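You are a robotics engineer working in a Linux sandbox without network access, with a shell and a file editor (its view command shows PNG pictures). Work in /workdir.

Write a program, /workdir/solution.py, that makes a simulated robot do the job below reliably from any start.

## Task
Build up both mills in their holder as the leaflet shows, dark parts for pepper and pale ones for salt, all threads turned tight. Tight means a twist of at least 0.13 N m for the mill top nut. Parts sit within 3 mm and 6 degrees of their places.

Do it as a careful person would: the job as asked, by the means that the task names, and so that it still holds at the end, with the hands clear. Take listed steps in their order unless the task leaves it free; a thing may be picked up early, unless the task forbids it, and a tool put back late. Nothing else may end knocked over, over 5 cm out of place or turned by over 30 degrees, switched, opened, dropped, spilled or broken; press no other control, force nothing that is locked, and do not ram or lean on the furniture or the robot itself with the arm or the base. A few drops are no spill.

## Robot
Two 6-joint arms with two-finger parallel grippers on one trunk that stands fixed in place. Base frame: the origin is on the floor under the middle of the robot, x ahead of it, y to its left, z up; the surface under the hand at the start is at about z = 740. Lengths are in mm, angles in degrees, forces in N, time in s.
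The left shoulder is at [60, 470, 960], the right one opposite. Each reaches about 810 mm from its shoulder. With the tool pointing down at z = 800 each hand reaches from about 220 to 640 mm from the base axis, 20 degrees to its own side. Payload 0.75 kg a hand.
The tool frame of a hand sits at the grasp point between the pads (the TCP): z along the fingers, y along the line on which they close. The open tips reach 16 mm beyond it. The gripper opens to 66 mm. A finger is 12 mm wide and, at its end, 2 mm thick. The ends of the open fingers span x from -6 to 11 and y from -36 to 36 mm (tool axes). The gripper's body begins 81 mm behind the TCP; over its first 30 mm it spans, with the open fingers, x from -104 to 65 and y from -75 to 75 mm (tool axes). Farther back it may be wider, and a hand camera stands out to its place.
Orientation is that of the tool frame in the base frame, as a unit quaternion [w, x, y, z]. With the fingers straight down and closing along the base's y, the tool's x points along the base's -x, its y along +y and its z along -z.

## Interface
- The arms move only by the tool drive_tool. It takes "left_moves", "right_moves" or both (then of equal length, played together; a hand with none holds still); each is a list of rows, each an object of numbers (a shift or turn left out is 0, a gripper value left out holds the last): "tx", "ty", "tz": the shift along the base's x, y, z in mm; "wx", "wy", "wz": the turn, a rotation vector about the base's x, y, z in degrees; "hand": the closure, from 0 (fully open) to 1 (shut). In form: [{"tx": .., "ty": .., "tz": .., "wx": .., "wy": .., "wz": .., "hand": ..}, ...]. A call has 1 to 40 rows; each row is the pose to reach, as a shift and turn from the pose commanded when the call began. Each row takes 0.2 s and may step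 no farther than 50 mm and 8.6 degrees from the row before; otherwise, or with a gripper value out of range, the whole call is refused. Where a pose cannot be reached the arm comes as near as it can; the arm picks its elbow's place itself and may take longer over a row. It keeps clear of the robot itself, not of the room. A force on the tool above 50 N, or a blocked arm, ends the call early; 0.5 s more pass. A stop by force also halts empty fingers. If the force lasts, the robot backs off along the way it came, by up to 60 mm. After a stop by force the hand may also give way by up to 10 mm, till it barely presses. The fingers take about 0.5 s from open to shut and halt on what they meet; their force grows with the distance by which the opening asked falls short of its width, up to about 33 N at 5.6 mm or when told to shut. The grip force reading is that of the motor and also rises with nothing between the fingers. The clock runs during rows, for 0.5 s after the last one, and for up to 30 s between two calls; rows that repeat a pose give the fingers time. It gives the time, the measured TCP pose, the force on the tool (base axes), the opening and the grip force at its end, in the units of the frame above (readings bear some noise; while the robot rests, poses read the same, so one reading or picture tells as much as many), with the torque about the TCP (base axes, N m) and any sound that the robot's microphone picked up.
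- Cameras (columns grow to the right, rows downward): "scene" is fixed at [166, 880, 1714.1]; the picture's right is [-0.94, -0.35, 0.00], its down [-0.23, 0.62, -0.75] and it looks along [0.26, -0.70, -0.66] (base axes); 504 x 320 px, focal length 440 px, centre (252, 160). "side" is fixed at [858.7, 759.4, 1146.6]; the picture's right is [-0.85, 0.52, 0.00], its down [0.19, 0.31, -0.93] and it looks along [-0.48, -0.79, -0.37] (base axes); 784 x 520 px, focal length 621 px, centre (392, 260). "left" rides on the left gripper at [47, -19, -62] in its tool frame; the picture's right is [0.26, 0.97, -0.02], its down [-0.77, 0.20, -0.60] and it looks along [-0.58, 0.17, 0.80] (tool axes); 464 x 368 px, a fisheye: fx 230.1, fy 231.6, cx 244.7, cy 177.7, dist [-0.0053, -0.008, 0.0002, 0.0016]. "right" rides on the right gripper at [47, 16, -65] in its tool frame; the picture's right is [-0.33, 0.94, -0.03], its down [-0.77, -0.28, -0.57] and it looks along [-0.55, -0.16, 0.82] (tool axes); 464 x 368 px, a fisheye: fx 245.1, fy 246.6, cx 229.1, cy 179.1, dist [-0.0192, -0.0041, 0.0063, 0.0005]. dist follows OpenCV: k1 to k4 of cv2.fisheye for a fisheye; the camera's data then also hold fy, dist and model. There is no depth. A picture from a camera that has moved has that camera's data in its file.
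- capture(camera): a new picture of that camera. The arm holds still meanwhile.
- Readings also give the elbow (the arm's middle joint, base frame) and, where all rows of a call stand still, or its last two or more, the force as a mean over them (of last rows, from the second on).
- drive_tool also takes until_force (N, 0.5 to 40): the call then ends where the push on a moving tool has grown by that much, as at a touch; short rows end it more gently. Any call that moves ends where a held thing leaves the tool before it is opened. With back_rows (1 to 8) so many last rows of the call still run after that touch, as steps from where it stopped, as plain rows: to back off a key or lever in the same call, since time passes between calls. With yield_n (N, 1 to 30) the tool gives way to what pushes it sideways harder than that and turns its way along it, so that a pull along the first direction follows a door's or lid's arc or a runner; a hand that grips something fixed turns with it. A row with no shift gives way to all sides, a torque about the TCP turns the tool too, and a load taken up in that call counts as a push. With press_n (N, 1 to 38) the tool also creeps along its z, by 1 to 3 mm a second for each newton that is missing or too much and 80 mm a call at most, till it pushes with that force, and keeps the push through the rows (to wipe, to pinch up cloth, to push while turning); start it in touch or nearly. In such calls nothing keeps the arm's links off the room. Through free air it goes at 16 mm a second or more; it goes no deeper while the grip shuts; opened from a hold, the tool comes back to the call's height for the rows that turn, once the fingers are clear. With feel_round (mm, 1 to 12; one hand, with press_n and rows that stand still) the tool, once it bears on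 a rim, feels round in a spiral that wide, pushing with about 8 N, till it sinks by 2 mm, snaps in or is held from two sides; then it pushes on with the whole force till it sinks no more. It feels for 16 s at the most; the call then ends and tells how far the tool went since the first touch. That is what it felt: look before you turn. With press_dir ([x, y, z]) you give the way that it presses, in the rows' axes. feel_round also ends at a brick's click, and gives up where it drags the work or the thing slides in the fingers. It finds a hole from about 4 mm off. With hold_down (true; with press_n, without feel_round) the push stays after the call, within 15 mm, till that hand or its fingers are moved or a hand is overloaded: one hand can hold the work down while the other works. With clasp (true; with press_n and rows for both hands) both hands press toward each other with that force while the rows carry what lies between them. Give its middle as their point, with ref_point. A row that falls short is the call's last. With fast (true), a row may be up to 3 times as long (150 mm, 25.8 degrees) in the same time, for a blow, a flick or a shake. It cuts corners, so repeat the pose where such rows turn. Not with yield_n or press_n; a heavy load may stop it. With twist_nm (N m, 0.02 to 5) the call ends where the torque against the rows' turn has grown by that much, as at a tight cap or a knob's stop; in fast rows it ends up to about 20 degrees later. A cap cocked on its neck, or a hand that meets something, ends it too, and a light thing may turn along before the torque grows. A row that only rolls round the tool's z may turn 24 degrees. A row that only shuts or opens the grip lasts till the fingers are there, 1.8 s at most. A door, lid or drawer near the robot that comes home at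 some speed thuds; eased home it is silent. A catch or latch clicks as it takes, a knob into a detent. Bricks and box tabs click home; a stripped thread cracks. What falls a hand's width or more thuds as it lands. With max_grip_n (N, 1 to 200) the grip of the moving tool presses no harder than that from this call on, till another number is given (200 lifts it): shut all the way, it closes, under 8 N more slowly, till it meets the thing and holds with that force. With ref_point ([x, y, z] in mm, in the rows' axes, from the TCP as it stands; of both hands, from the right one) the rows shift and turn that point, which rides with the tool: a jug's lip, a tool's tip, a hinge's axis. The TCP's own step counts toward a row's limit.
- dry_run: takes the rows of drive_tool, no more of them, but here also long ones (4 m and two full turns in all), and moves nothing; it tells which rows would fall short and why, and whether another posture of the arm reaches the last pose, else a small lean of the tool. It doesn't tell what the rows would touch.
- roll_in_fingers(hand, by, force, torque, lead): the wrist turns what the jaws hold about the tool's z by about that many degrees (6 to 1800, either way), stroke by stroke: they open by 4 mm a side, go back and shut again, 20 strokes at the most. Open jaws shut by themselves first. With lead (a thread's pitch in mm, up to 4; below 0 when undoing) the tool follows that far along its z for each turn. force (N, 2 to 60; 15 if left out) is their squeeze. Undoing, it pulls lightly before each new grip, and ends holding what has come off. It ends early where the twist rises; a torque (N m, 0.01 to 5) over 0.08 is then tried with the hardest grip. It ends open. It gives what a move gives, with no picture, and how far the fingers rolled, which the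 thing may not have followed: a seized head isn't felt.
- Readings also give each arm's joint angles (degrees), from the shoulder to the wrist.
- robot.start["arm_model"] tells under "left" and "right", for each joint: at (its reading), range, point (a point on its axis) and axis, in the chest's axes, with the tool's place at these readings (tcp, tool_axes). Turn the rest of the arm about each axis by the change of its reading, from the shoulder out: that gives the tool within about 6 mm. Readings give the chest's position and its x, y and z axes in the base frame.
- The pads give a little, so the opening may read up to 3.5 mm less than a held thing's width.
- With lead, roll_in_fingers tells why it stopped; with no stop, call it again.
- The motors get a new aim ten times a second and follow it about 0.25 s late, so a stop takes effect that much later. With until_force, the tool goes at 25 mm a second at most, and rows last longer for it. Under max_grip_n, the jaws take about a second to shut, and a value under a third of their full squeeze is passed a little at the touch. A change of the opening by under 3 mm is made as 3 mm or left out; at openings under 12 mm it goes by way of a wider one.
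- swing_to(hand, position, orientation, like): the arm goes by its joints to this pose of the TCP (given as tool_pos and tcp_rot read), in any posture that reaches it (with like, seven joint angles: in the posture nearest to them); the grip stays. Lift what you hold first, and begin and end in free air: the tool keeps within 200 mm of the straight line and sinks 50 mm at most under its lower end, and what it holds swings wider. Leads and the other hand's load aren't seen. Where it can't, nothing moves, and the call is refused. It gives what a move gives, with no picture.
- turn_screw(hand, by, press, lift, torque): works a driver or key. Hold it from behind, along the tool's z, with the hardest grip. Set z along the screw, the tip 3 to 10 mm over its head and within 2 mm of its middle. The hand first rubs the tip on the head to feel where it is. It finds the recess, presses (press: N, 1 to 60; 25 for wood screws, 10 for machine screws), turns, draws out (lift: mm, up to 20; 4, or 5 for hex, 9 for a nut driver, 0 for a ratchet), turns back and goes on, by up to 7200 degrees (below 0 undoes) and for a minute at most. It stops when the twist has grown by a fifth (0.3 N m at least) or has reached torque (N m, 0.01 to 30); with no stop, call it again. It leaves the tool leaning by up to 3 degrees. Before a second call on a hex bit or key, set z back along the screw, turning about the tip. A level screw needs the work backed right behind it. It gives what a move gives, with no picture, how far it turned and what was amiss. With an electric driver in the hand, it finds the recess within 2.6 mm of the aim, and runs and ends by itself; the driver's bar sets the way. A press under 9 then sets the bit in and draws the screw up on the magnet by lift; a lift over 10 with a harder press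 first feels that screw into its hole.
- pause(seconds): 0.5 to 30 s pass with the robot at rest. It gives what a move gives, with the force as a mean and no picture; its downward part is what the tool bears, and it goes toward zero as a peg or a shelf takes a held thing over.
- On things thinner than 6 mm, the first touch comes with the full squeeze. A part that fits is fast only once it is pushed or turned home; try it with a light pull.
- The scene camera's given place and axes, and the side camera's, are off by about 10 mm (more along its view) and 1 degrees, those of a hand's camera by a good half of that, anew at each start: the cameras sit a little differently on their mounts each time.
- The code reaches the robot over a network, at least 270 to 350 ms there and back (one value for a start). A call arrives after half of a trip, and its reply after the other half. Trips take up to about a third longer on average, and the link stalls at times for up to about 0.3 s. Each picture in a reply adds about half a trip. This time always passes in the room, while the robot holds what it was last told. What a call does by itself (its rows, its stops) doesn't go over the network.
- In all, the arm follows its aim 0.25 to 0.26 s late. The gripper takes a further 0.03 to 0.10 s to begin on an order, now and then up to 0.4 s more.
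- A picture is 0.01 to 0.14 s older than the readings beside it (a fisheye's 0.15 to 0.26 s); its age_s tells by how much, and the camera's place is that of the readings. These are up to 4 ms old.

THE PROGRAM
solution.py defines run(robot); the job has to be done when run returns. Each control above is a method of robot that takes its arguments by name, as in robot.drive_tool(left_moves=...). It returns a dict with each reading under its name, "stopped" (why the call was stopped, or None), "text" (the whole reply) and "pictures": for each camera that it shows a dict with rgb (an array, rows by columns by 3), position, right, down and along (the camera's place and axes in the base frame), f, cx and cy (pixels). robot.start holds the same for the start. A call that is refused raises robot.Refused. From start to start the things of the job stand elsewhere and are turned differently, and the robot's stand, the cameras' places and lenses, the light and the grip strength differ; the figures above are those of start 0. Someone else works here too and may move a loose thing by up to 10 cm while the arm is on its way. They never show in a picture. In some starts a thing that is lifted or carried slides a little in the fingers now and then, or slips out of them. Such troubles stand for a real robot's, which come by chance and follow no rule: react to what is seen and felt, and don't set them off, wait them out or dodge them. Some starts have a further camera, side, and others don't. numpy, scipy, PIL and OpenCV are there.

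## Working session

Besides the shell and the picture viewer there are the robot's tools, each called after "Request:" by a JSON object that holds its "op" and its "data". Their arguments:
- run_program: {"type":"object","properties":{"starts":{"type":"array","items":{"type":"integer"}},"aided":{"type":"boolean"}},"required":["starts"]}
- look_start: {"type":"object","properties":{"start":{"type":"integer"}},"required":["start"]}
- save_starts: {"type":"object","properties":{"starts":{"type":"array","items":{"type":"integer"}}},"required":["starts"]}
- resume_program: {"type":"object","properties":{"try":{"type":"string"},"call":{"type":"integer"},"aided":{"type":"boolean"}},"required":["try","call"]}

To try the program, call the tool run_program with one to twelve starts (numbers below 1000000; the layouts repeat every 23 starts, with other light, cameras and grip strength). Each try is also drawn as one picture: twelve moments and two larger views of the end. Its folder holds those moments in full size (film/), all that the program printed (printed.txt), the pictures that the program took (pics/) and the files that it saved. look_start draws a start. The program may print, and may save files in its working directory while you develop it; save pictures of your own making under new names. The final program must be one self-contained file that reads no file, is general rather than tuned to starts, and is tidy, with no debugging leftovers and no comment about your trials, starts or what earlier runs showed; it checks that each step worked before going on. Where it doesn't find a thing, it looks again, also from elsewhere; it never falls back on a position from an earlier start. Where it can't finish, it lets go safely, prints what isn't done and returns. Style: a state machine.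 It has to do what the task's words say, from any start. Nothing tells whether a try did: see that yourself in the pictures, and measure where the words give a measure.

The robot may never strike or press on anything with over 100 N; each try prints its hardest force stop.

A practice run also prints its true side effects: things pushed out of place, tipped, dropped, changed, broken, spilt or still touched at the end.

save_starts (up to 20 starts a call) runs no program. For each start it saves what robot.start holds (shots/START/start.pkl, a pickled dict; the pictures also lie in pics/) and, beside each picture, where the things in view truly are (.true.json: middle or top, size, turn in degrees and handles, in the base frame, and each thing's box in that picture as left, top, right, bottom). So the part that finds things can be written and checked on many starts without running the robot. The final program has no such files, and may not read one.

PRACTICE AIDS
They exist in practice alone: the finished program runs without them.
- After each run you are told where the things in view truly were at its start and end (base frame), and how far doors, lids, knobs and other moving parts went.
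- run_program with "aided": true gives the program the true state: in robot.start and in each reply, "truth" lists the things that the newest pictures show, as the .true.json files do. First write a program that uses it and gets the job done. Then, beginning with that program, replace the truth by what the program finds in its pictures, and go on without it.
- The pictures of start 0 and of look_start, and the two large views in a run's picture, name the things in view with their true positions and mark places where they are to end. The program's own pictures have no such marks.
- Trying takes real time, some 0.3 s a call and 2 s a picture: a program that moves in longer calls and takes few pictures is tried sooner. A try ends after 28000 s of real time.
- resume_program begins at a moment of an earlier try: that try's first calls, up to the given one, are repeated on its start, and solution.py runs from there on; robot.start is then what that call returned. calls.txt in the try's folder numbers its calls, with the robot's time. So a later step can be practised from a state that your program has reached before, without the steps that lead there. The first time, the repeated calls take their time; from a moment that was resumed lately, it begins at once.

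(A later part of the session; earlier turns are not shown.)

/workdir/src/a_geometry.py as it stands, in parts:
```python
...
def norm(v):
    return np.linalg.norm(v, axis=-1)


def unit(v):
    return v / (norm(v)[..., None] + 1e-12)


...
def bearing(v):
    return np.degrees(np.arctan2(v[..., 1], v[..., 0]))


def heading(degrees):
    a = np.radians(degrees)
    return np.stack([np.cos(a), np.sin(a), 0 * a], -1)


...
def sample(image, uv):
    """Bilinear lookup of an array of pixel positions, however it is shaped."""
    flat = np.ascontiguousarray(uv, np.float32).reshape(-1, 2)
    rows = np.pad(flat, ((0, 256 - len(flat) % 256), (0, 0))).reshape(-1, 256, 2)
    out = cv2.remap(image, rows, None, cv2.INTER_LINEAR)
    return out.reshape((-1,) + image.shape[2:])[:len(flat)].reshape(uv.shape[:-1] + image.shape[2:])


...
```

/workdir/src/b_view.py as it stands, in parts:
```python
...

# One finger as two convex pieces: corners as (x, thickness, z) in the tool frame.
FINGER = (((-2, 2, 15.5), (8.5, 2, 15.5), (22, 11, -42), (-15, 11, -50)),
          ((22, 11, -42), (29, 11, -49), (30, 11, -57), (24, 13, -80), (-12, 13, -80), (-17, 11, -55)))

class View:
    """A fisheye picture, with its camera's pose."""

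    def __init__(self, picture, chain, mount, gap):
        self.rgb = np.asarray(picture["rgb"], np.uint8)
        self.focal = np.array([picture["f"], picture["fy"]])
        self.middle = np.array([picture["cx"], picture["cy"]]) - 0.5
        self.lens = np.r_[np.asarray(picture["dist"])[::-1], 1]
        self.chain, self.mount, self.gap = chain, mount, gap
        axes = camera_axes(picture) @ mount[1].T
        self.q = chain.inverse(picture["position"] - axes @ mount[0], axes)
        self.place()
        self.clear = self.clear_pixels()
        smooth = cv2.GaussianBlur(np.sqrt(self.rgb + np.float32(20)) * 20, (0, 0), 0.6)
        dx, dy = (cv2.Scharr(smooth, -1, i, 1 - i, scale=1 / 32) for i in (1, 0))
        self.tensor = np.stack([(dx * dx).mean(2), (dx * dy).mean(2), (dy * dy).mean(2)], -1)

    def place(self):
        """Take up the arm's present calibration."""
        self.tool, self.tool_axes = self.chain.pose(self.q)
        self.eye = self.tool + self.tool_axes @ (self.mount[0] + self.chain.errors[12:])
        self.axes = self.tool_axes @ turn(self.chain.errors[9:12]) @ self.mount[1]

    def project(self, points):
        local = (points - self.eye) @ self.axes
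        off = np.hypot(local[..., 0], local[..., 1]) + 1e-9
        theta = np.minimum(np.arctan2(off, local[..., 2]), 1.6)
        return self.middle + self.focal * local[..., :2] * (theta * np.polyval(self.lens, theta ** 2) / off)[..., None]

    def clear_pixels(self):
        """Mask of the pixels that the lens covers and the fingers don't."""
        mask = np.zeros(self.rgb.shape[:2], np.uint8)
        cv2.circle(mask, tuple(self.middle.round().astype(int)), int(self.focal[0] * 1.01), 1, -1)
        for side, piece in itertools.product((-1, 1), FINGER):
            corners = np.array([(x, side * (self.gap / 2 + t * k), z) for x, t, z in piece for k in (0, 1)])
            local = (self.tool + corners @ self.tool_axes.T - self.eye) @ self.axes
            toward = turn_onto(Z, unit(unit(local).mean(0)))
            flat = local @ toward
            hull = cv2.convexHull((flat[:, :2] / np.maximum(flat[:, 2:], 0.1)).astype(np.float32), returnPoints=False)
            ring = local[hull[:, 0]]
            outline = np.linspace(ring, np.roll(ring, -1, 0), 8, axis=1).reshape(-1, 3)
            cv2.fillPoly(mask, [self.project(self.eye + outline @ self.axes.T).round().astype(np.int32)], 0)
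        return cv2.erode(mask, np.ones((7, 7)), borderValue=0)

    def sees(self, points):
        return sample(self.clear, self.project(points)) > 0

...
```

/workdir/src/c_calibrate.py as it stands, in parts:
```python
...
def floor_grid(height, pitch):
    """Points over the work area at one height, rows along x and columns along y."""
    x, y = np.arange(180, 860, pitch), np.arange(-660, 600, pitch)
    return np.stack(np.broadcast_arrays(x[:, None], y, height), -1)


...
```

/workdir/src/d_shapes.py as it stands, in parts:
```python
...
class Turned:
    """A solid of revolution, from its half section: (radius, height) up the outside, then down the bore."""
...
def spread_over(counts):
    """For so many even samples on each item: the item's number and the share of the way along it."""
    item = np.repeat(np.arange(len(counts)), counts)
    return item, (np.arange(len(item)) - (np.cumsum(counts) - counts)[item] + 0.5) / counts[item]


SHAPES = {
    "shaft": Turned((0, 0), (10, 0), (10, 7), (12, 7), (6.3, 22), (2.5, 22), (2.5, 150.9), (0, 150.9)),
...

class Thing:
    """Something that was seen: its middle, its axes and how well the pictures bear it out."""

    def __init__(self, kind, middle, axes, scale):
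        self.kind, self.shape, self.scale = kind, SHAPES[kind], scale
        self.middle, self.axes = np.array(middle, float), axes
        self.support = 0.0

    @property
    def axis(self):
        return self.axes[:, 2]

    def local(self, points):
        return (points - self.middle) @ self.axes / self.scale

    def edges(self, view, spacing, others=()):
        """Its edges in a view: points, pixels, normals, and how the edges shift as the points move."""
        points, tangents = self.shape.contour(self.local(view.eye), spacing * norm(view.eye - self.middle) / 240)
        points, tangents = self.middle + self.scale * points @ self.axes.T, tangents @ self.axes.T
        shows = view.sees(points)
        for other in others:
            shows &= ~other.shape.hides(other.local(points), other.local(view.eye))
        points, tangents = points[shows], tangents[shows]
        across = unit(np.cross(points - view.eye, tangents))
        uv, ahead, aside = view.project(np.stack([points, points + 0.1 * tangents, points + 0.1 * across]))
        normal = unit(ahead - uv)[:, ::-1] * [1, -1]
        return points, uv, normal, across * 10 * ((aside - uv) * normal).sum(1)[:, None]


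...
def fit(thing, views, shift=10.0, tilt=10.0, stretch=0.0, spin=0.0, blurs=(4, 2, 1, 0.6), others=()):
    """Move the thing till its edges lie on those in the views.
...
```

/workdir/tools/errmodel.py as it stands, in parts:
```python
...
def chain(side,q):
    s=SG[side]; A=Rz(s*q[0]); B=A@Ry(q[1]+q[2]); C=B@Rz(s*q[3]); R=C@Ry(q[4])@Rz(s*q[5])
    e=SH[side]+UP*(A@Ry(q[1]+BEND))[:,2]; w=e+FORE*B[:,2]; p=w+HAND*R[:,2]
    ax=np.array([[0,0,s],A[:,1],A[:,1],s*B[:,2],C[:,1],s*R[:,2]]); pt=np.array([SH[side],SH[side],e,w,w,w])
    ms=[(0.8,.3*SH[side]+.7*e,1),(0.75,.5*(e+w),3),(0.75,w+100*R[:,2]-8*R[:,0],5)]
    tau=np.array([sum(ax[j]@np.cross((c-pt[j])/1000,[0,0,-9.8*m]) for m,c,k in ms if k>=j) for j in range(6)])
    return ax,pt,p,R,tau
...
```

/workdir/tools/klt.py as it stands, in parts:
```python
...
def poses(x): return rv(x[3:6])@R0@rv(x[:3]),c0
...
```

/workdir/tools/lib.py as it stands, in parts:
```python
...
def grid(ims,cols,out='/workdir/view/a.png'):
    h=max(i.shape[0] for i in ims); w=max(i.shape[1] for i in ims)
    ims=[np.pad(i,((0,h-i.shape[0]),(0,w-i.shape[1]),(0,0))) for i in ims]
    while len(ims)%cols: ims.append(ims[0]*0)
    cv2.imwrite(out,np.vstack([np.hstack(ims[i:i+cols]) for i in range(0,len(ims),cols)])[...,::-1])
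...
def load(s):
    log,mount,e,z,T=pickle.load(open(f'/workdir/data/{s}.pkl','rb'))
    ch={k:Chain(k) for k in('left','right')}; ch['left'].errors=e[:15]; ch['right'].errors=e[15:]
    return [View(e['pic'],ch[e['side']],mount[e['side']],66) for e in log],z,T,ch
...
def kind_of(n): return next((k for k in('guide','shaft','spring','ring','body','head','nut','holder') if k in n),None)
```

View /workdir/view/a.png

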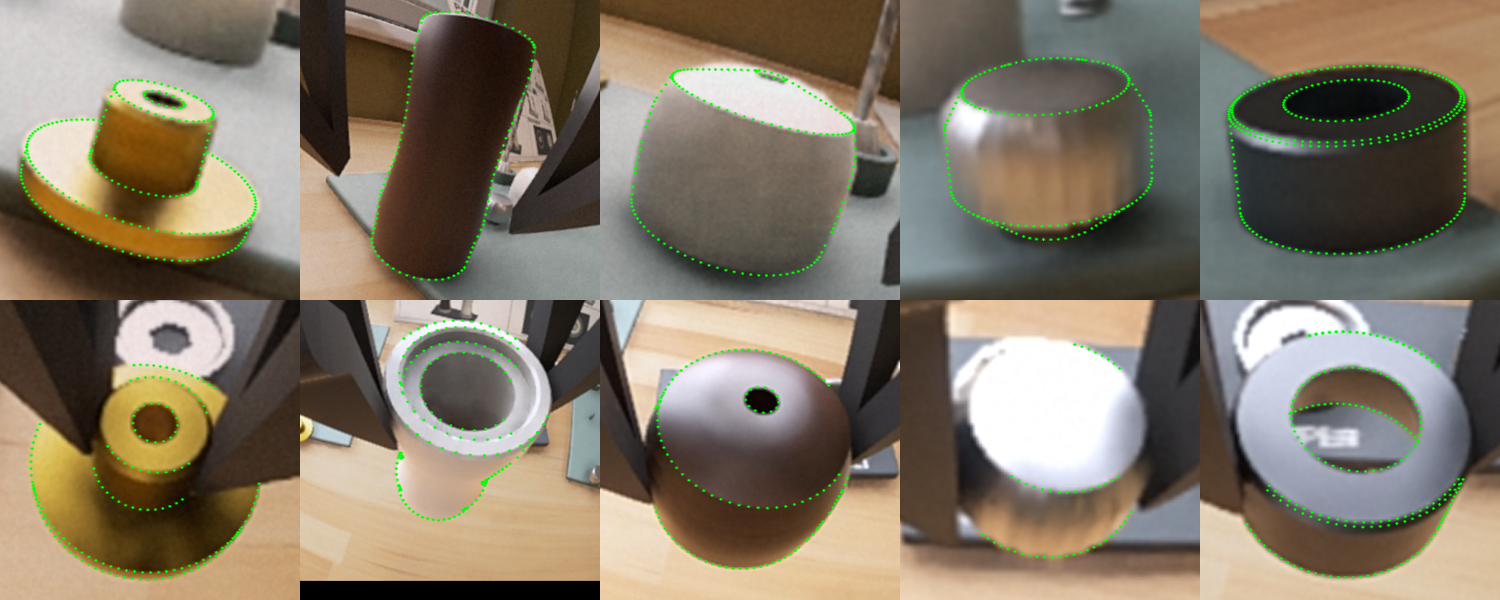

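View /workdir/view/b.png

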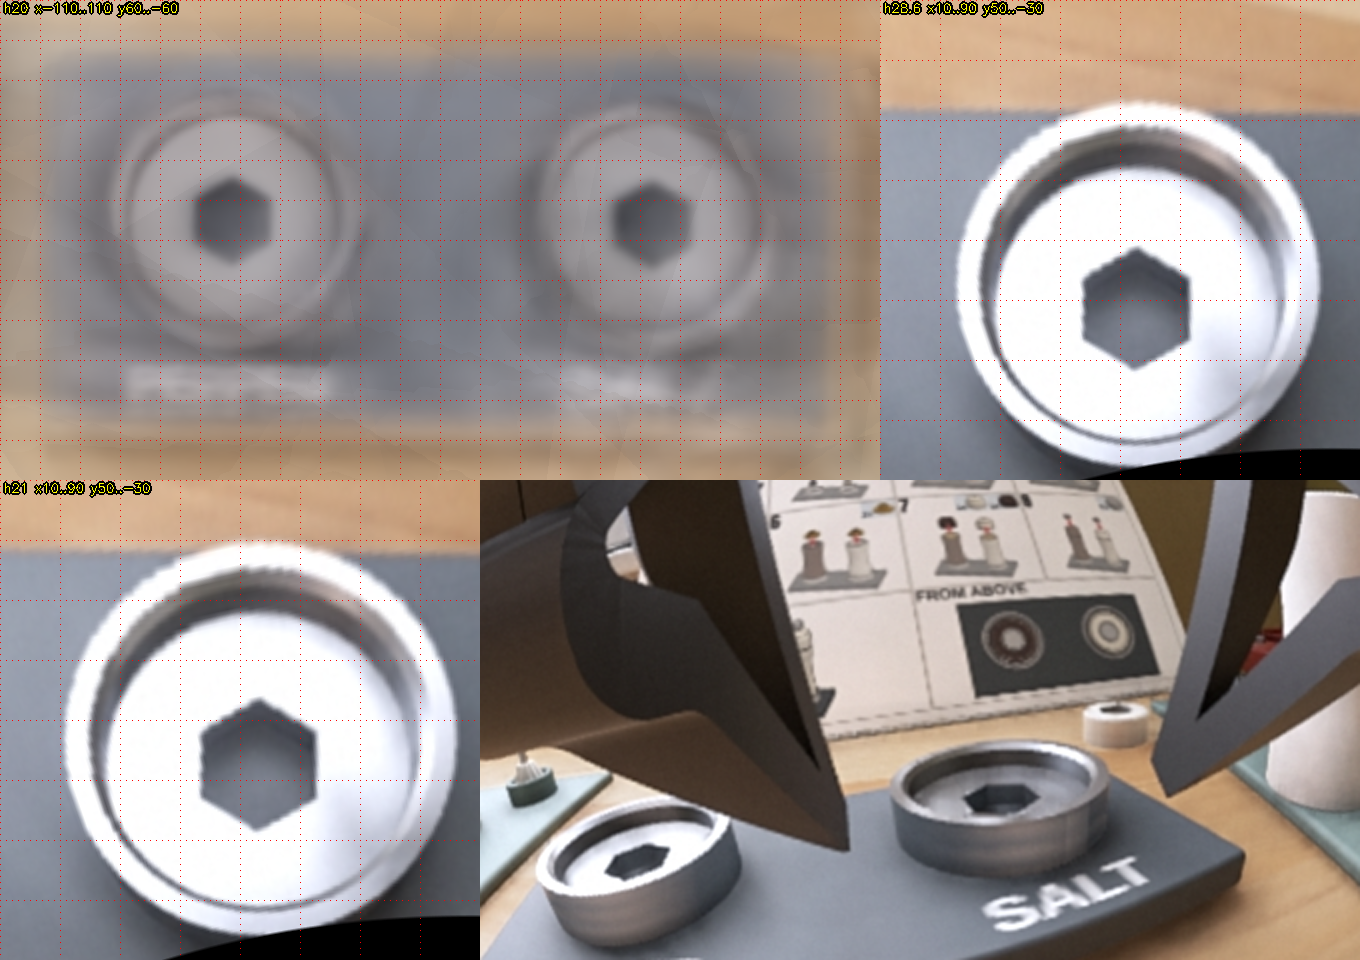

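```bash
cd /workdir; python - <<'EOF'
import re
s=open('src/d_shapes.py').read()
a=s.index('SHAPES = {'); b=s.index('class Thing')
s=s[:a]+'''class HolderShape:
    """The plate with its two cups and their hex sockets; the frame's origin is under the plate."""
    radius, height = 111, 28.6
    SEATS = {"pepper": np.array([-52.5, 5.5, 12.5]), "salt": np.array([52.5, 5.5, 12.5])}
    CUP = Turned((30.2, 0), (30.2, 16.1), (26.3, 16.1), (25.2, 7), (0, 7), (0, 0))
    PLATE = np.array([(100, 47.6, 12), (-100, 47.6, 12), (-100, -47.6, 12), (100, -47.6, 12)])
    SOCKET = 11.4 * heading(np.arange(30, 360, 60)) + 7 * Z

    def contour(self, eye, spacing):
        pieces = []
        for corners in [self.PLATE] + [seat + self.SOCKET for seat in self.SEATS.values()]:
            sides = np.roll(corners, -1, 0) - corners
            i, share = spread_over(np.ceil(norm(sides) / spacing).astype(int))
            pieces.append((corners[i] + share[:, None] * sides[i], unit(sides[i])))
        for seat in self.SEATS.values():
            points, tangents = self.CUP.contour(eye - seat - 8.05 * Z, spacing)
            pieces.append((points + seat + 8.05 * Z, tangents))
        points, tangents = np.concatenate(pieces, 1)
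        shows = ~self.hides(points, eye)
        return points[shows], tangents[shows]

    def hides(self, points, eye):
        return np.any([self.CUP.hides(points - seat - 8.05 * Z, eye - seat - 8.05 * Z)
                       for seat in self.SEATS.values()], 0)


SHAPES = {
    "holder": HolderShape(),
    "shaft": Turned((0, 0), (10, 0), (10, 7), (12, 7), (6.3, 22), (2.5, 22), (2.5, 150.9), (0, 150.9)),
    "ring": Turned((16.5, 0), (16.5, 13), (16, 15.2), (8.8, 15.2), (14.2, 0)),
    "spring": Turned((5.5, 0), (5.5, 26.5), (4, 26.5), (4, 0)),
    "body": Turned((23.7, 0), (23.9, 22), (21, 45), (21, 60), (23.8, 85), (23.4, 100),
                   (19.5, 100), (19.2, 94), (14.1, 94), (14.1, 20), (17.3, 16), (17.9, 0)),
    "guide": Turned((17.8, 0.3), (17.8, 4.7), (8.2, 4.7), (8.2, 14), (7.4, 16.2), (3.1, 16.2), (3.1, 1.6), (4.6, 0)),
    "head": Turned((22.8, 0), (23.4, 7), (23.4, 16), (23, 22), (20.4, 29.2), (3.3, 34.3), (3.3, 18), (9, 13), (9.3, 0)),
    "nut": Turned((6.5, 0), (11.9, 5), (11.9, 12.5), (9.5, 16.7), (7.2, 17.6), (0, 17.6), (0, 10), (2.5, 10),
                  (2.5, 1.5), (4, 0)),
}


'''+s[b:]
open('src/d_shapes.py','w').write(s)
s=open('src/b_view.py').read()
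s=s.replace('''    def sees(self''','''    def colours(self, table):
        """The picture as lightness, warmth and greenness, each against the table's wood."""
        r, g, b = np.moveaxis(np.log(cv2.GaussianBlur(self.rgb, (0, 0), 0.7) + np.float32(12)), -1, 0)
        image = np.stack([(r + g + b) / 3, r - b, g - (r + b) / 2], -1)
        points = floor_grid(table, 12)[2:44, 6:-8]
        seen = sample(image, self.project(points[self.sees(points) & (unit(points - self.eye)[..., 2] < -0.4)]))
        if len(seen) < 20:
            seen = image[self.clear > 0]
        seen = seen[seen[:, 0] >= np.percentile(seen[:, 0], 80) - 0.5]
        return image - np.median(seen[seen[:, 1] >= np.percentile(seen[:, 1], 90) - 0.15], 0)

    def sees(self''')
open('src/b_view.py','w').write(s)
EOF
cat > /tmp/z.py <<'EOF'
import sys; sys.path.insert(0,'/workdir/tools')
from lib import *
ims=[]
for s in(1,8,13):
    V,z,T,ch=load(s); G=floor_grid(z+14,1.5)[100:420,60:800]; C=[]
    for v in V:
        c=sample(v.colours(z),v.project(G)); c[~(v.sees(G)&(unit(G-v.eye)[...,2]<-.6))]=np.nan; C.append(c)
    m=np.nanmean(C,0); sd=np.nanstd(C,0)
    L,a,b=np.moveaxis(m,-1,0); a=a+.45; rgb=np.exp(np.stack([L+a/2-b/3,L+2*b/3,L-a/2-b/3],-1))*170
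    ims+=[np.uint8(np.nan_to_num(rgb).clip(0,255))[::-1,::-1],np.uint8(np.nan_to_num(sd*[700,1200,2500]).clip(0,255))[::-1,::-1]]
grid(ims,2)
EOF
python /tmp/z.py 2>/dev/null
```

```text
(no output)
```

View /workdir/view/a.png

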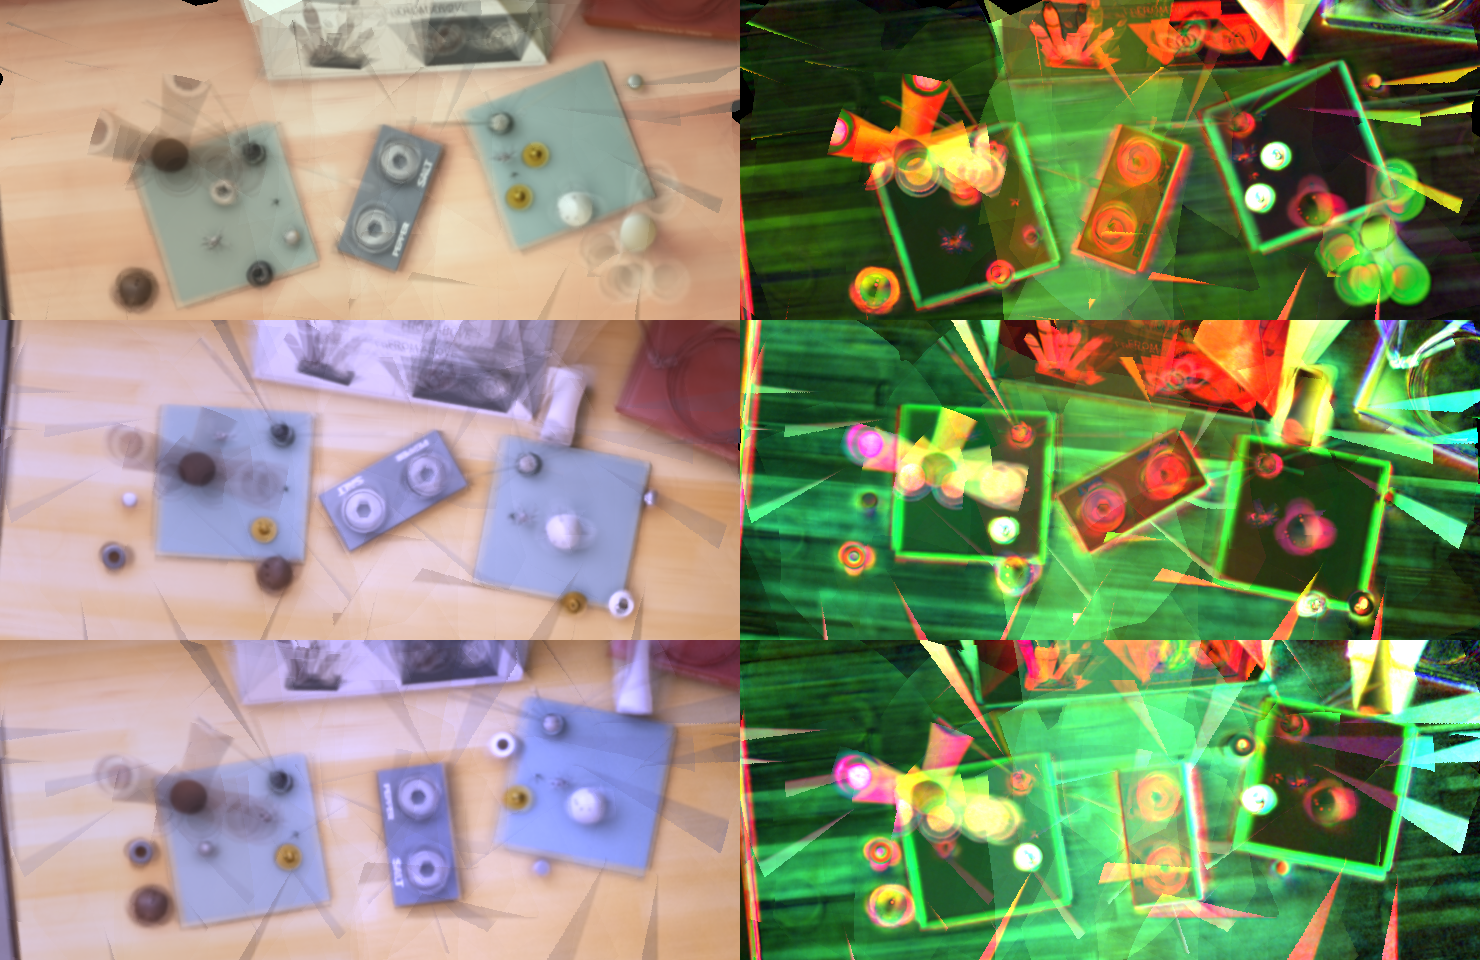

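```bash
cd /workdir; python - <<'EOF'
s=open('src/b_view.py').read()
a=s.index('FINGER = '); b=s.index('class View')
s=s[:a]+'''FINGER = (((-2, 2, 15.5), (8.5, 2, 15.5), (22, 15, -42), (-15, 16, -50)),
          ((22, 15, -42), (29, 16, -49), (30, 17, -57), (24, 18, -80), (-12, 18, -80), (-17, 17, -55)))


'''+s[b:]
open('src/b_view.py','w').write(s)
EOF
cat > /tmp/z.py <<'EOF'
import sys; sys.path.insert(0,'/workdir/tools')
from lib import *
ims=[]
def ov(v):
    im=np.uint8(255*(v.rgb/255)**.6); im[cv2.morphologyEx(v.clear,cv2.MORPH_GRADIENT,np.ones((2,2)))>0]=0,255,0; return cv2.resize(im[::-1,::-1],None,fx=.8,fy=.8,interpolation=3)
for s in(13,8):
    V,z,T,ch=load(s); ims+=[ov(V[3]),ov(V[17])]
V,z,T,ch=load(5); mount={v.chain.side:v.mount for v in V}
O={e['tag']:e for f in('009','010') for e in pickle.load(open(f'/workdir/runs/{f}_start5/log.pkl','rb')) if 'tag' in e}
for k in('nut','ring','guide','shaft'):
    e=O[k+' own']; ims.append(ov(View(e['pic'],ch[e['side']],mount[e['side']],e['read'][e['side']+'_finger_gap'])))
grid(ims,4)
EOF
python /tmp/z.py
```

```text
(no output)
```

View /workdir/view/a.png

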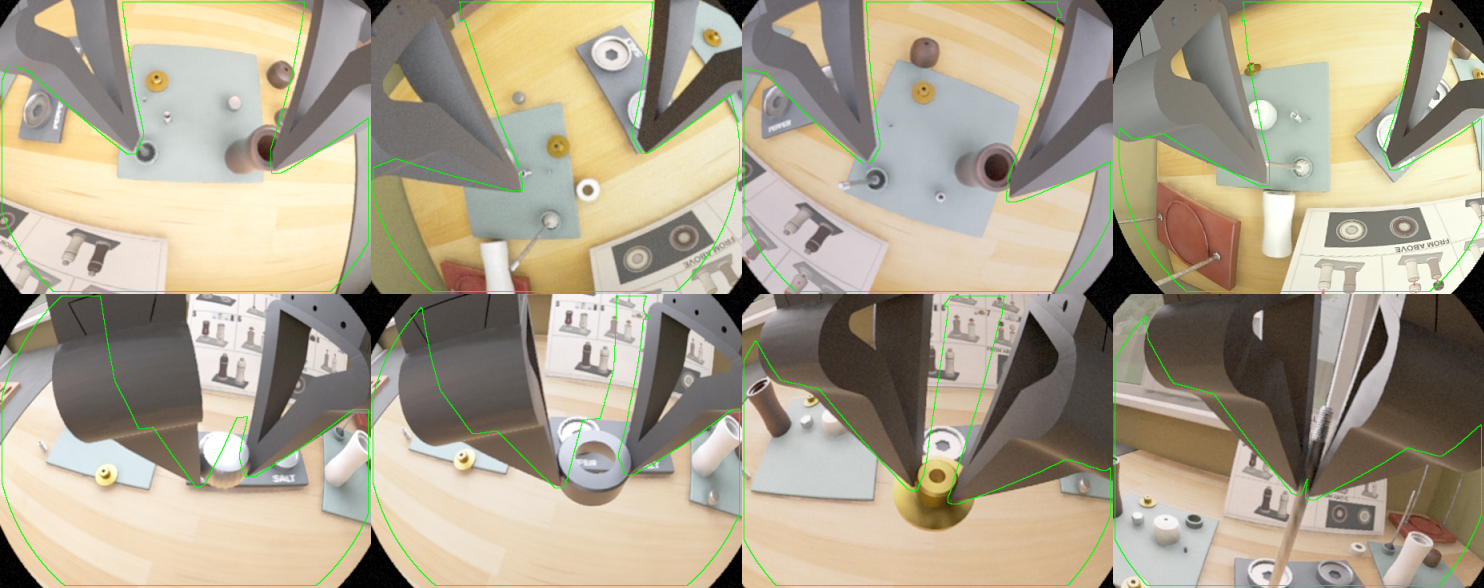

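```bash
cd /workdir; cat > /tmp/f.py <<'EOF'
import sys; sys.path.insert(0,'/workdir/tools')
import lib
from lib import *
D=[]
def add(v,g,w):
    t=cv2.threshold(np.uint8(g),0,255,cv2.THRESH_OTSU)[0]; c=np.clip((g-t)/25,-1,1); yy,xx=np.indices(g.shape); c[np.hypot(xx-v.middle[0],yy-v.middle[1])>v.focal[0]*.97]=0; D.append((v,(c*w).astype(np.float32)))
for s in(0,2,8,13,16,5):
    V,z,T,ch=load(s)
    for vs in(V[:14],V[14:]): add(vs[0],np.percentile([v.rgb[...,0] for v in vs],80,axis=0),1)
mount={v.chain.side:v.mount for v in V}
for e in pickle.load(open('/workdir/runs/005_start5/log.pkl','rb')):
    if 'pic' in e and e['read'][e['side']+'_finger_gap']<60:
        v=View(e['pic'],ch[e['side']],mount[e['side']],e['read'][e['side']+'_finger_gap']); add(v,v.rgb[...,0]*1.,1)
src=open('/workdir/src/b_view.py').read().replace("(x, side * (self.gap / 2 + t * k), z) for x, t, z in piece for k in (0, 1)","(x, side * (self.gap / 2 + y), z) for x, *faces, z in piece for y in faces")
open('/workdir/src/b_view.py','w').write(src)
ns=dict(vars(lib)); exec(src.replace('cv2.erode(mask, np.ones((7, 7)), borderValue=0)','mask'),ns)
x=np.array([(-1.5,0,2,15.5),(8.5,0,2,15.5),(22,4,18,-42),(-15,4,18,-50),(29,4,19,-49),(30,4,19,-57),(24,4,20,-80),(-12,4,20,-80)],float); x0=x.copy()
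def cost(x):
    ns['FINGER']=(x[:4],x[2:]); return -sum((ns['View'].clear_pixels(v)*c).sum() for v,c in D)+5*((x-x0)**2).sum()+500*((x-x0)[:2,3]**2).sum()
best=cost(x)
for st in(2,2,1,1,.5,.5):
    for i in np.ndindex(x.shape):
        for d in(st,-st):
            while True:
                y=x.copy(); y[i]+=d; c=cost(y)
                if c>=best: break
                x,best=y,c
    print(best)
print(x)
EOF
time python /tmp/f.py
```

```text
-1524890.625
-1531263.625
-1533837.5
-1535512.25
-1536148.375
-1536337.5
[[ -1.    0.    9.   15.5]
 [  6.5   0.    5.   15.5]
 [ 24.    9.   18.  -42. ]
 [-22.    5.   30.5 -50. ]
 [ 29.    9.   26.5 -48. ]
 [ 31.    6.   18.  -58. ]
 [ 23.    2.   21.  -80.5]
 [-14.5   5.   20.  -80. ]]
real	0m7.146s
user	0m7.185s
sys	0m0.116s
```

```bash
cd /workdir; python - <<'EOF'
s=open('src/b_view.py').read()
a=s.index('# One finger'); b=s.index('class View')
s=s[:a]+'''# Corners of a finger in the tool frame: x, inner and outer y (from the pad), z.
FINGER = np.array([(-1, 0, 5, 15.5), (7, 0, 5, 15.5), (24, 8, 18, -42), (-21, 5, 24, -50),
                   (29, 8, 26, -48), (31, 6, 19, -58), (23, 3, 21, -80), (-14, 5, 20, -80)])


'''+s[b:]
s=s.replace("itertools.product((-1, 1), FINGER)","itertools.product((-1, 1), (FINGER[:4], FINGER[2:]))")
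open('src/b_view.py','w').write(s)
EOF
cat > src/e_find.py <<'EOF'


# ---------------------------------------------------------- finding things

def refocus(views, images, points):
    """The mean look of points over the views that see them from above, and the weight of those views."""
    total, count = np.zeros(points.shape[:-1] + images[0].shape[2:], np.float32), np.zeros(points.shape[:-1], np.float32)
    for view, image in zip(views, images):
        steep = np.clip(-5 * unit(points - view.eye)[..., 2] - 2.5, 0, 1)
        near = steep > 0
        uv = view.project(points[near])
        weight = steep[near] * sample(cv2.blur(np.float32(view.clear), (9, 9)) * view.clear, uv)
        total[near] += sample(image, uv) * weight[:, None]
        count[near] += weight
    return total / (count[..., None] + 1e-6), count


def blobs(image, count, points, radius, most):
    """The places that stand out most from their surroundings, for things of this radius."""
    known = np.minimum(count, 1)
    pitch = points[1, 0, 0] - points[0, 0, 0]

    def smooth(width):
        return (cv2.GaussianBlur(image * known[..., None], (0, 0), width / pitch)
                / (cv2.GaussianBlur(known, (0, 0), width / pitch)[..., None] + 1e-6))

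    inside, outside = smooth(0.45 * radius), smooth(0.2 * radius)
    around = np.round(heading(np.arange(0, 360, 45))[:, :2] * (1.3 * radius + 4) / pitch).astype(int)
    contrast = np.sort([norm(inside - np.roll(outside, step, (0, 1))) for step in around], 0)
    score = cv2.GaussianBlur(contrast[:4].mean(0) * np.minimum(count / 2, 1), (0, 0), 0.25 * radius / pitch)
    peak = score == cv2.dilate(score, np.ones((int(1.5 * radius / pitch) | 1,) * 2))
    return points[peak][np.argsort(-score[peak])[:most]]
EOF
cat >> tools/lib.py <<'EOF'
def truths(s,V,z,T):
    """True things in the calibrated frame (gauge from rings, guides and heads)."""
    f=f'/workdir/data/true{s}.pkl'
    k=[u for u in T if 'holder' in u['name']][0]['size'][0]/200
    if not os.path.exists(f):
        A=[];b=[]
        for t in T:
            if kind_of(t['name']) in('ring','guide','head') and t.get('tilt',0)<3:
                th=Thing(kind_of(t['name']),t['centre'],np.eye(3),k); fit(th,[v for v in V if v.sees(th.middle) and norm(v.eye-th.middle)<420],10,0,blurs=(8,5,3,2,1,.6)); d=th.middle-t['centre']; x,y,_=t['centre']
                if th.support>.35: A+=[[1,0,0,-y,x],[0,1,0,x,y],[0,0,1,0,0]]; b+=list(d)
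        from scipy.optimize import least_squares
        pickle.dump(least_squares(lambda g:np.array(A)@g-b,np.zeros(5),loss='soft_l1',x_scale='jac').x,open(f,'wb'))
    g=pickle.load(open(f,'rb')); out=[]
    for t in T:
        x,y,_=t['centre']; c=t['centre']+np.array([[1,0,0,-y,x],[0,1,0,x,y],[0,0,1,0,0]])@g
        if kind_of(t['name']) and not any(norm(c-o[2])<4 for o in out): out.append((kind_of(t['name']),t['name'],c,t.get('tilt',0),t['yaw']))
    return out,k
EOF
cat > /tmp/z.py <<'EOF'
import sys; sys.path.insert(0,'/workdir/tools')
from lib import *
for s in map(int,sys.argv[1:]):
    V,z,T,ch=load(s); TT,k=truths(s,V,z,T); t0=time.time()
    I=[np.dstack([v.colours(z)*np.float32([1,1.5,3]),np.sqrt(v.tensor[...,0]+v.tensor[...,2])/20]) for v in V]
    F={h:(*refocus(V,I,floor_grid(z+h,2)),floor_grid(z+h,2)) for h in(14,24,55)}; o=[]
    B={kk:blobs(*F[h],r,100) for kk,(h,r) in dict(ring=(14,16),guide=(14,16),nut=(14,11),spring=(24,6),head=(24,23),body=(55,23),shaft=(24,11)).items()}
    for kk,n,c,tilt,_ in sorted(TT,key=lambda t:t[0]):
        if kk=='holder': continue
        d=norm(B[kk][:,:2]-c[:2]); o.append(f'{kk[:2]}{d.argmin()}:{d.min():.0f}'+('*' if tilt>30 else ''))
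    print(s,*o,round(time.time()-t0))
EOF
export OMP_NUM_THREADS=1 OPENBLAS_NUM_THREADS=1; echo 0 1 2 3 5 7 8 10 13 16 17 19 | xargs -P2 -n6 python /tmp/z.py
```

```text
8 bo10:23 bo30:33* gu0:1 gu1:1 he4:4 he35:7 nu12:1 nu2:6* ri5:2 ri10:10 sh24:3 sh72:5 sp86:37 sp78:2 2
10 bo9:3 bo7:29* gu0:1 gu1:1 he7:6 he27:8 nu96:5 nu59:3 ri6:2 ri2:4 sh28:2 sh73:1 sp40:1 sp8:3 2
13 bo11:11 bo15:38* gu0:1 gu1:2 he17:2 he47:7 nu75:57 nu13:3 ri3:1 ri2:6 sh22:2 sh64:76 sp96:2 sp72:3 2
16 bo0:6 bo80:17 gu1:2 gu0:2 he6:8 he62:32 nu54:6 nu30:1 ri7:4 ri2:3 sh32:6 sh92:4 sp22:3 sp6:1 2
17 bo7:13 bo33:15 gu1:3 gu0:0 he5:11 he21:7 nu24:2 nu65:24 ri5:2 ri3:1 sh13:2 sh14:74 sp27:0 sp56:3 2
19 bo1:30 bo55:14 gu14:5 gu0:3 he5:13 he30:5 nu76:3 nu59:3 ri11:1 ri3:1 sh54:3 sh85:116 sp80:1 sp8:2 2
0 bo1:3 bo24:6 gu1:3 gu0:4 he4:15 he31:5 nu48:2 nu85:3 ri3:4 ri2:2 sh35:5 sh43:3 sp17:1 sp4:1 2
1 bo3:26 bo67:18 gu1:0 gu0:1 he14:4 he22:9 nu46:53 nu18:3 ri2:1 ri4:2 sh27:2 sh87:2 sp45:3 sp58:1 2
2 bo16:26 bo65:15 gu0:0 gu1:2 he3:22 he51:7 nu34:4 nu29:3 ri7:3 ri15:4 sh11:2 sh65:74 sp65:4 sp44:2 2
3 bo10:6 bo71:23 gu1:1 gu0:1 he7:3 he21:9 nu85:2 nu8:2 ri7:3 ri4:4 sh13:4 sh52:4 sp7:0 sp11:2 2
5 bo2:8 bo67:15 gu0:3 gu1:2 he4:9 he53:7 nu99:3 nu56:1 ri3:1 ri4:4 sh18:4 sh95:110 sp12:1 sp82:3 2
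7 bo23:25 bo18:28* gu1:2 gu0:1 he5:4 he6:3 nu65:3 nu7:3 ri12:3 ri7:0 sh95:1 sh67:5 sp23:1 sp12:3 2
```

```bash
cd /workdir; cat > src/e_find.py <<'EOF'


# ---------------------------------------------------------- finding things

class EdgeVolume:
    """The views' edges averaged on a stack of levels: only at its true height does an edge stay sharp."""
    PITCH, RISE, LEVELS = 1.5, 3.0, 44

    def __init__(self, views, table):
        self.table, self.points = table, floor_grid(table, self.PITCH)
        size = self.points.shape[1::-1]
        total = np.zeros((self.LEVELS,) + size[::-1] + (4,), np.float32)
        for view in views:
            high = view.eye[2] - table
            half = int(1.4 * high / self.PITCH)
            rays = np.dstack([*np.indices((2 * half + 1,) * 2) - half, np.full((2 * half + 1,) * 2, -high / self.PITCH)])
            uv = view.project(view.eye + rays)
            flat = sample(view.tones(), uv)
            slope = cv2.Scharr(flat, -1, 0, 1, scale=1 / 32) + 1j * cv2.Scharr(flat, -1, 1, 0, scale=1 / 32)
            edge = -(slope ** 2).mean(2) / ((abs(slope) ** 2).mean(2) + 25)
            upright = (edge * np.exp(-2j * np.radians(bearing(rays)))).real
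            weight = sample(view.clear, uv) * np.clip(-5 * unit(rays)[..., 2] - 2.9, 0, 1)
            layers = np.float32(np.dstack([edge.real, edge.imag, upright, np.ones_like(upright)]) * weight[..., None])
            x, y, _ = (view.eye - self.points[0, 0]) / self.PITCH
            for level in range(min(self.LEVELS, int(0.7 * high / self.RISE))):
                k = 1 - level * self.RISE / high
                total[level] += cv2.warpAffine(layers, np.array([[k, 0, y - k * half], [0, k, x - k * half]]), size)
        total[..., :3] /= total[..., 3:] + 1
        self.level_edges = np.ascontiguousarray(np.moveaxis(total[..., :2], -1, 1))
        self.upright_edges = cv2.GaussianBlur(np.sort(total[12:, ..., 2], 0)[:20].mean(0), (0, 0), 1.2)

    def peaks(self, score, most):
        peak = score == cv2.dilate(score, np.ones((13, 13)))
        return np.argwhere(peak)[np.argsort(-score[peak])[:most]]

    def rods(self, most):
        return [self.points[i, j] for i, j in self.peaks(self.upright_edges, most)]

    def search(self, shape, scale, poses, most):
        """The likeliest (middle, axes) of a shape that may lie in any of these (height, axes)."""
        rows, columns = self.points.shape[:2]
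        best, which = np.zeros((rows, columns), np.float32), np.zeros((rows, columns), int)
        for number, (height, axes) in enumerate(poses):
            points, tangents = np.concatenate([shape.contour((300 * Z + 110 * heading(a)) @ axes, 4 + shape.radius / 2)
                                               for a in (0, 120, 240)], 1) @ axes.T
            cells = np.round((scale * points + height * Z) / [self.PITCH, self.PITCH, self.RISE]).astype(int)
            score = np.zeros_like(best)
            for (i, j, level), way in zip(cells, (tangents[:, 0] + 1j * tangents[:, 1]) ** 2 / len(cells)):
                cos, sin = self.level_edges[np.clip(level, 0, self.LEVELS - 1), :,
                                            max(i, 0):rows + min(i, 0), max(j, 0):columns + min(j, 0)]
                score[max(-i, 0):rows - max(i, 0), max(-j, 0):columns - max(j, 0)] += cv2.addWeighted(
                    cos, way.real, sin, way.imag, 0)
            which[score > best] = number
            best = np.maximum(best, score)
        return [(self.points[i, j] + poses[which[i, j]][0] * Z, poses[which[i, j]][1]) for i, j in self.peaks(best, most)]
EOF
python - <<'EOF'
s=open('/workdir/src/b_view.py').read()
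s=s.replace('''        smooth = cv2.GaussianBlur(np.sqrt(self.rgb + np.float32(20)) * 20, (0, 0), 0.6)
        dx, dy = (cv2.Scharr(smooth,''','''        dx, dy = (cv2.Scharr(self.tones(),''').replace('''    def place(self''','''    def tones(self):
        return cv2.GaussianBlur(np.sqrt(self.rgb + np.float32(20)) * 20, (0, 0), 0.6)

    def place(self''')
open('/workdir/src/b_view.py','w').write(s)
EOF
cat > /tmp/z.py <<'EOF'
import sys; sys.path.insert(0,'/workdir/tools')
from lib import *
for s in map(int,sys.argv[1:]):
    V,z,T,ch=load(s); TT,k=truths(s,V,z,T); t0=time.time()
    E=EdgeVolume(V,z); o=[]; t1=time.time()
    B={kk:np.array([c[0] for c in E.search(SHAPES[kk],k,[(SHAPES[kk].height*k/2+b,np.eye(3)) for b in(0,4,8)],100)]) for kk in('ring','guide','nut','spring','head','body')}
    B['shaft']=np.array(E.rods(50)); B['holder']=np.array([c[0] for c in E.search(HolderShape.CUP,1,[(20.5,np.eye(3))],10)])
    for kk,n,c,tilt,yaw in sorted(TT,key=lambda t:t[0]):
        if kk=='holder': o.append('H%.0f'%norm((B[kk][:2].mean(0)-c)[:2])); continue
        d=norm(B[kk][:,:2]-c[:2]); o.append(f'{kk[:2]}{d.argmin()}:{d.min():.0f}'+('*' if tilt>30 else '~' if tilt>5 else ''))
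    print(s,*o,round(t1-t0),round(time.time()-t1)); del E
EOF
export OMP_NUM_THREADS=1 OPENBLAS_NUM_THREADS=1; echo 0 1 2 3 5 7 8 10 13 16 17 19 | xargs -P2 -n6 python /tmp/z.py
```

```text
8 bo0:0 bo22:11* gu0:2 gu3:1~ he1:2~ he0:1 H6 nu4:1 nu8:1* ri0:1 ri2:1~ sh3:2 sh1:1 sp1:2 sp4:0 6 0
10 bo0:1 bo44:18* gu0:1 gu1:1 he0:2 he1:1 H3 nu4:1 nu5:0 ri0:0 ri1:1 sh0:2 sh1:2 sp3:2 sp5:3 5 0
13 bo0:1 bo67:19* gu1:2 gu3:1 he0:1 he1:0 H5 nu6:0 nu5:1 ri1:1 ri0:0 sh1:1 sh0:1 sp6:2 sp9:1 6 0
16 bo0:0 bo1:1 gu1:1 gu3:1~ he0:1 he1:1 H5 nu5:2 nu4:0 ri1:2 ri0:1 sh0:2 sh5:11 sp0:2 sp2:0 6 0
17 bo1:1 bo0:1 gu0:1 gu1:1 he0:0 he1:1 H5 nu6:2 nu8:1 ri0:1 ri1:2~ sh2:3 sh0:2 sp2:1 sp7:2 6 0
19 bo0:1 bo1:1 gu3:1 gu0:1 he0:1 he1:0 H5 nu4:1 nu5:1 ri0:1 ri1:3~ sh1:2 sh2:3 sp6:1 sp4:0 6 0
0 bo0:1 bo1:1 gu2:1 gu3:0~ he1:0 he0:1 H4 nu6:1 nu5:0 ri1:1 ri0:0 sh4:3 sh1:1 sp4:1 sp6:2 6 0
1 bo1:1 bo0:1 gu1:1 gu0:1 he0:1 he1:1 H5 nu5:1 nu4:1 ri1:0 ri0:1 sh0:2 sh1:3 sp8:0 sp1:1 5 0
2 bo0:1 bo1:1 gu2:1~ gu1:1 he1:1 he0:1 H5 nu3:2 nu7:2 ri0:1 ri1:1~ sh3:4 sh2:2 sp12:0 sp6:2 6 0
3 bo0:1 bo1:1 gu3:1 gu0:1 he1:3~ he0:1 H4 nu5:1 nu6:1 ri1:1 ri0:0 sh4:4 sh0:1 sp3:0 sp0:2 6 0
5 bo0:1 bo1:1 gu0:1 gu1:1 he0:0 he1:0 H5 nu7:2 nu12:3 ri1:1 ri0:0 sh1:2 sh2:2 sp6:1 sp9:1 6 0
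7 bo0:1 bo76:23* gu3:1 gu0:1 he0:0 he1:1 H5 nu4:1 nu3:0 ri1:0 ri0:1 sh0:2 sh3:3 sp1:1 sp8:2 6 0
```

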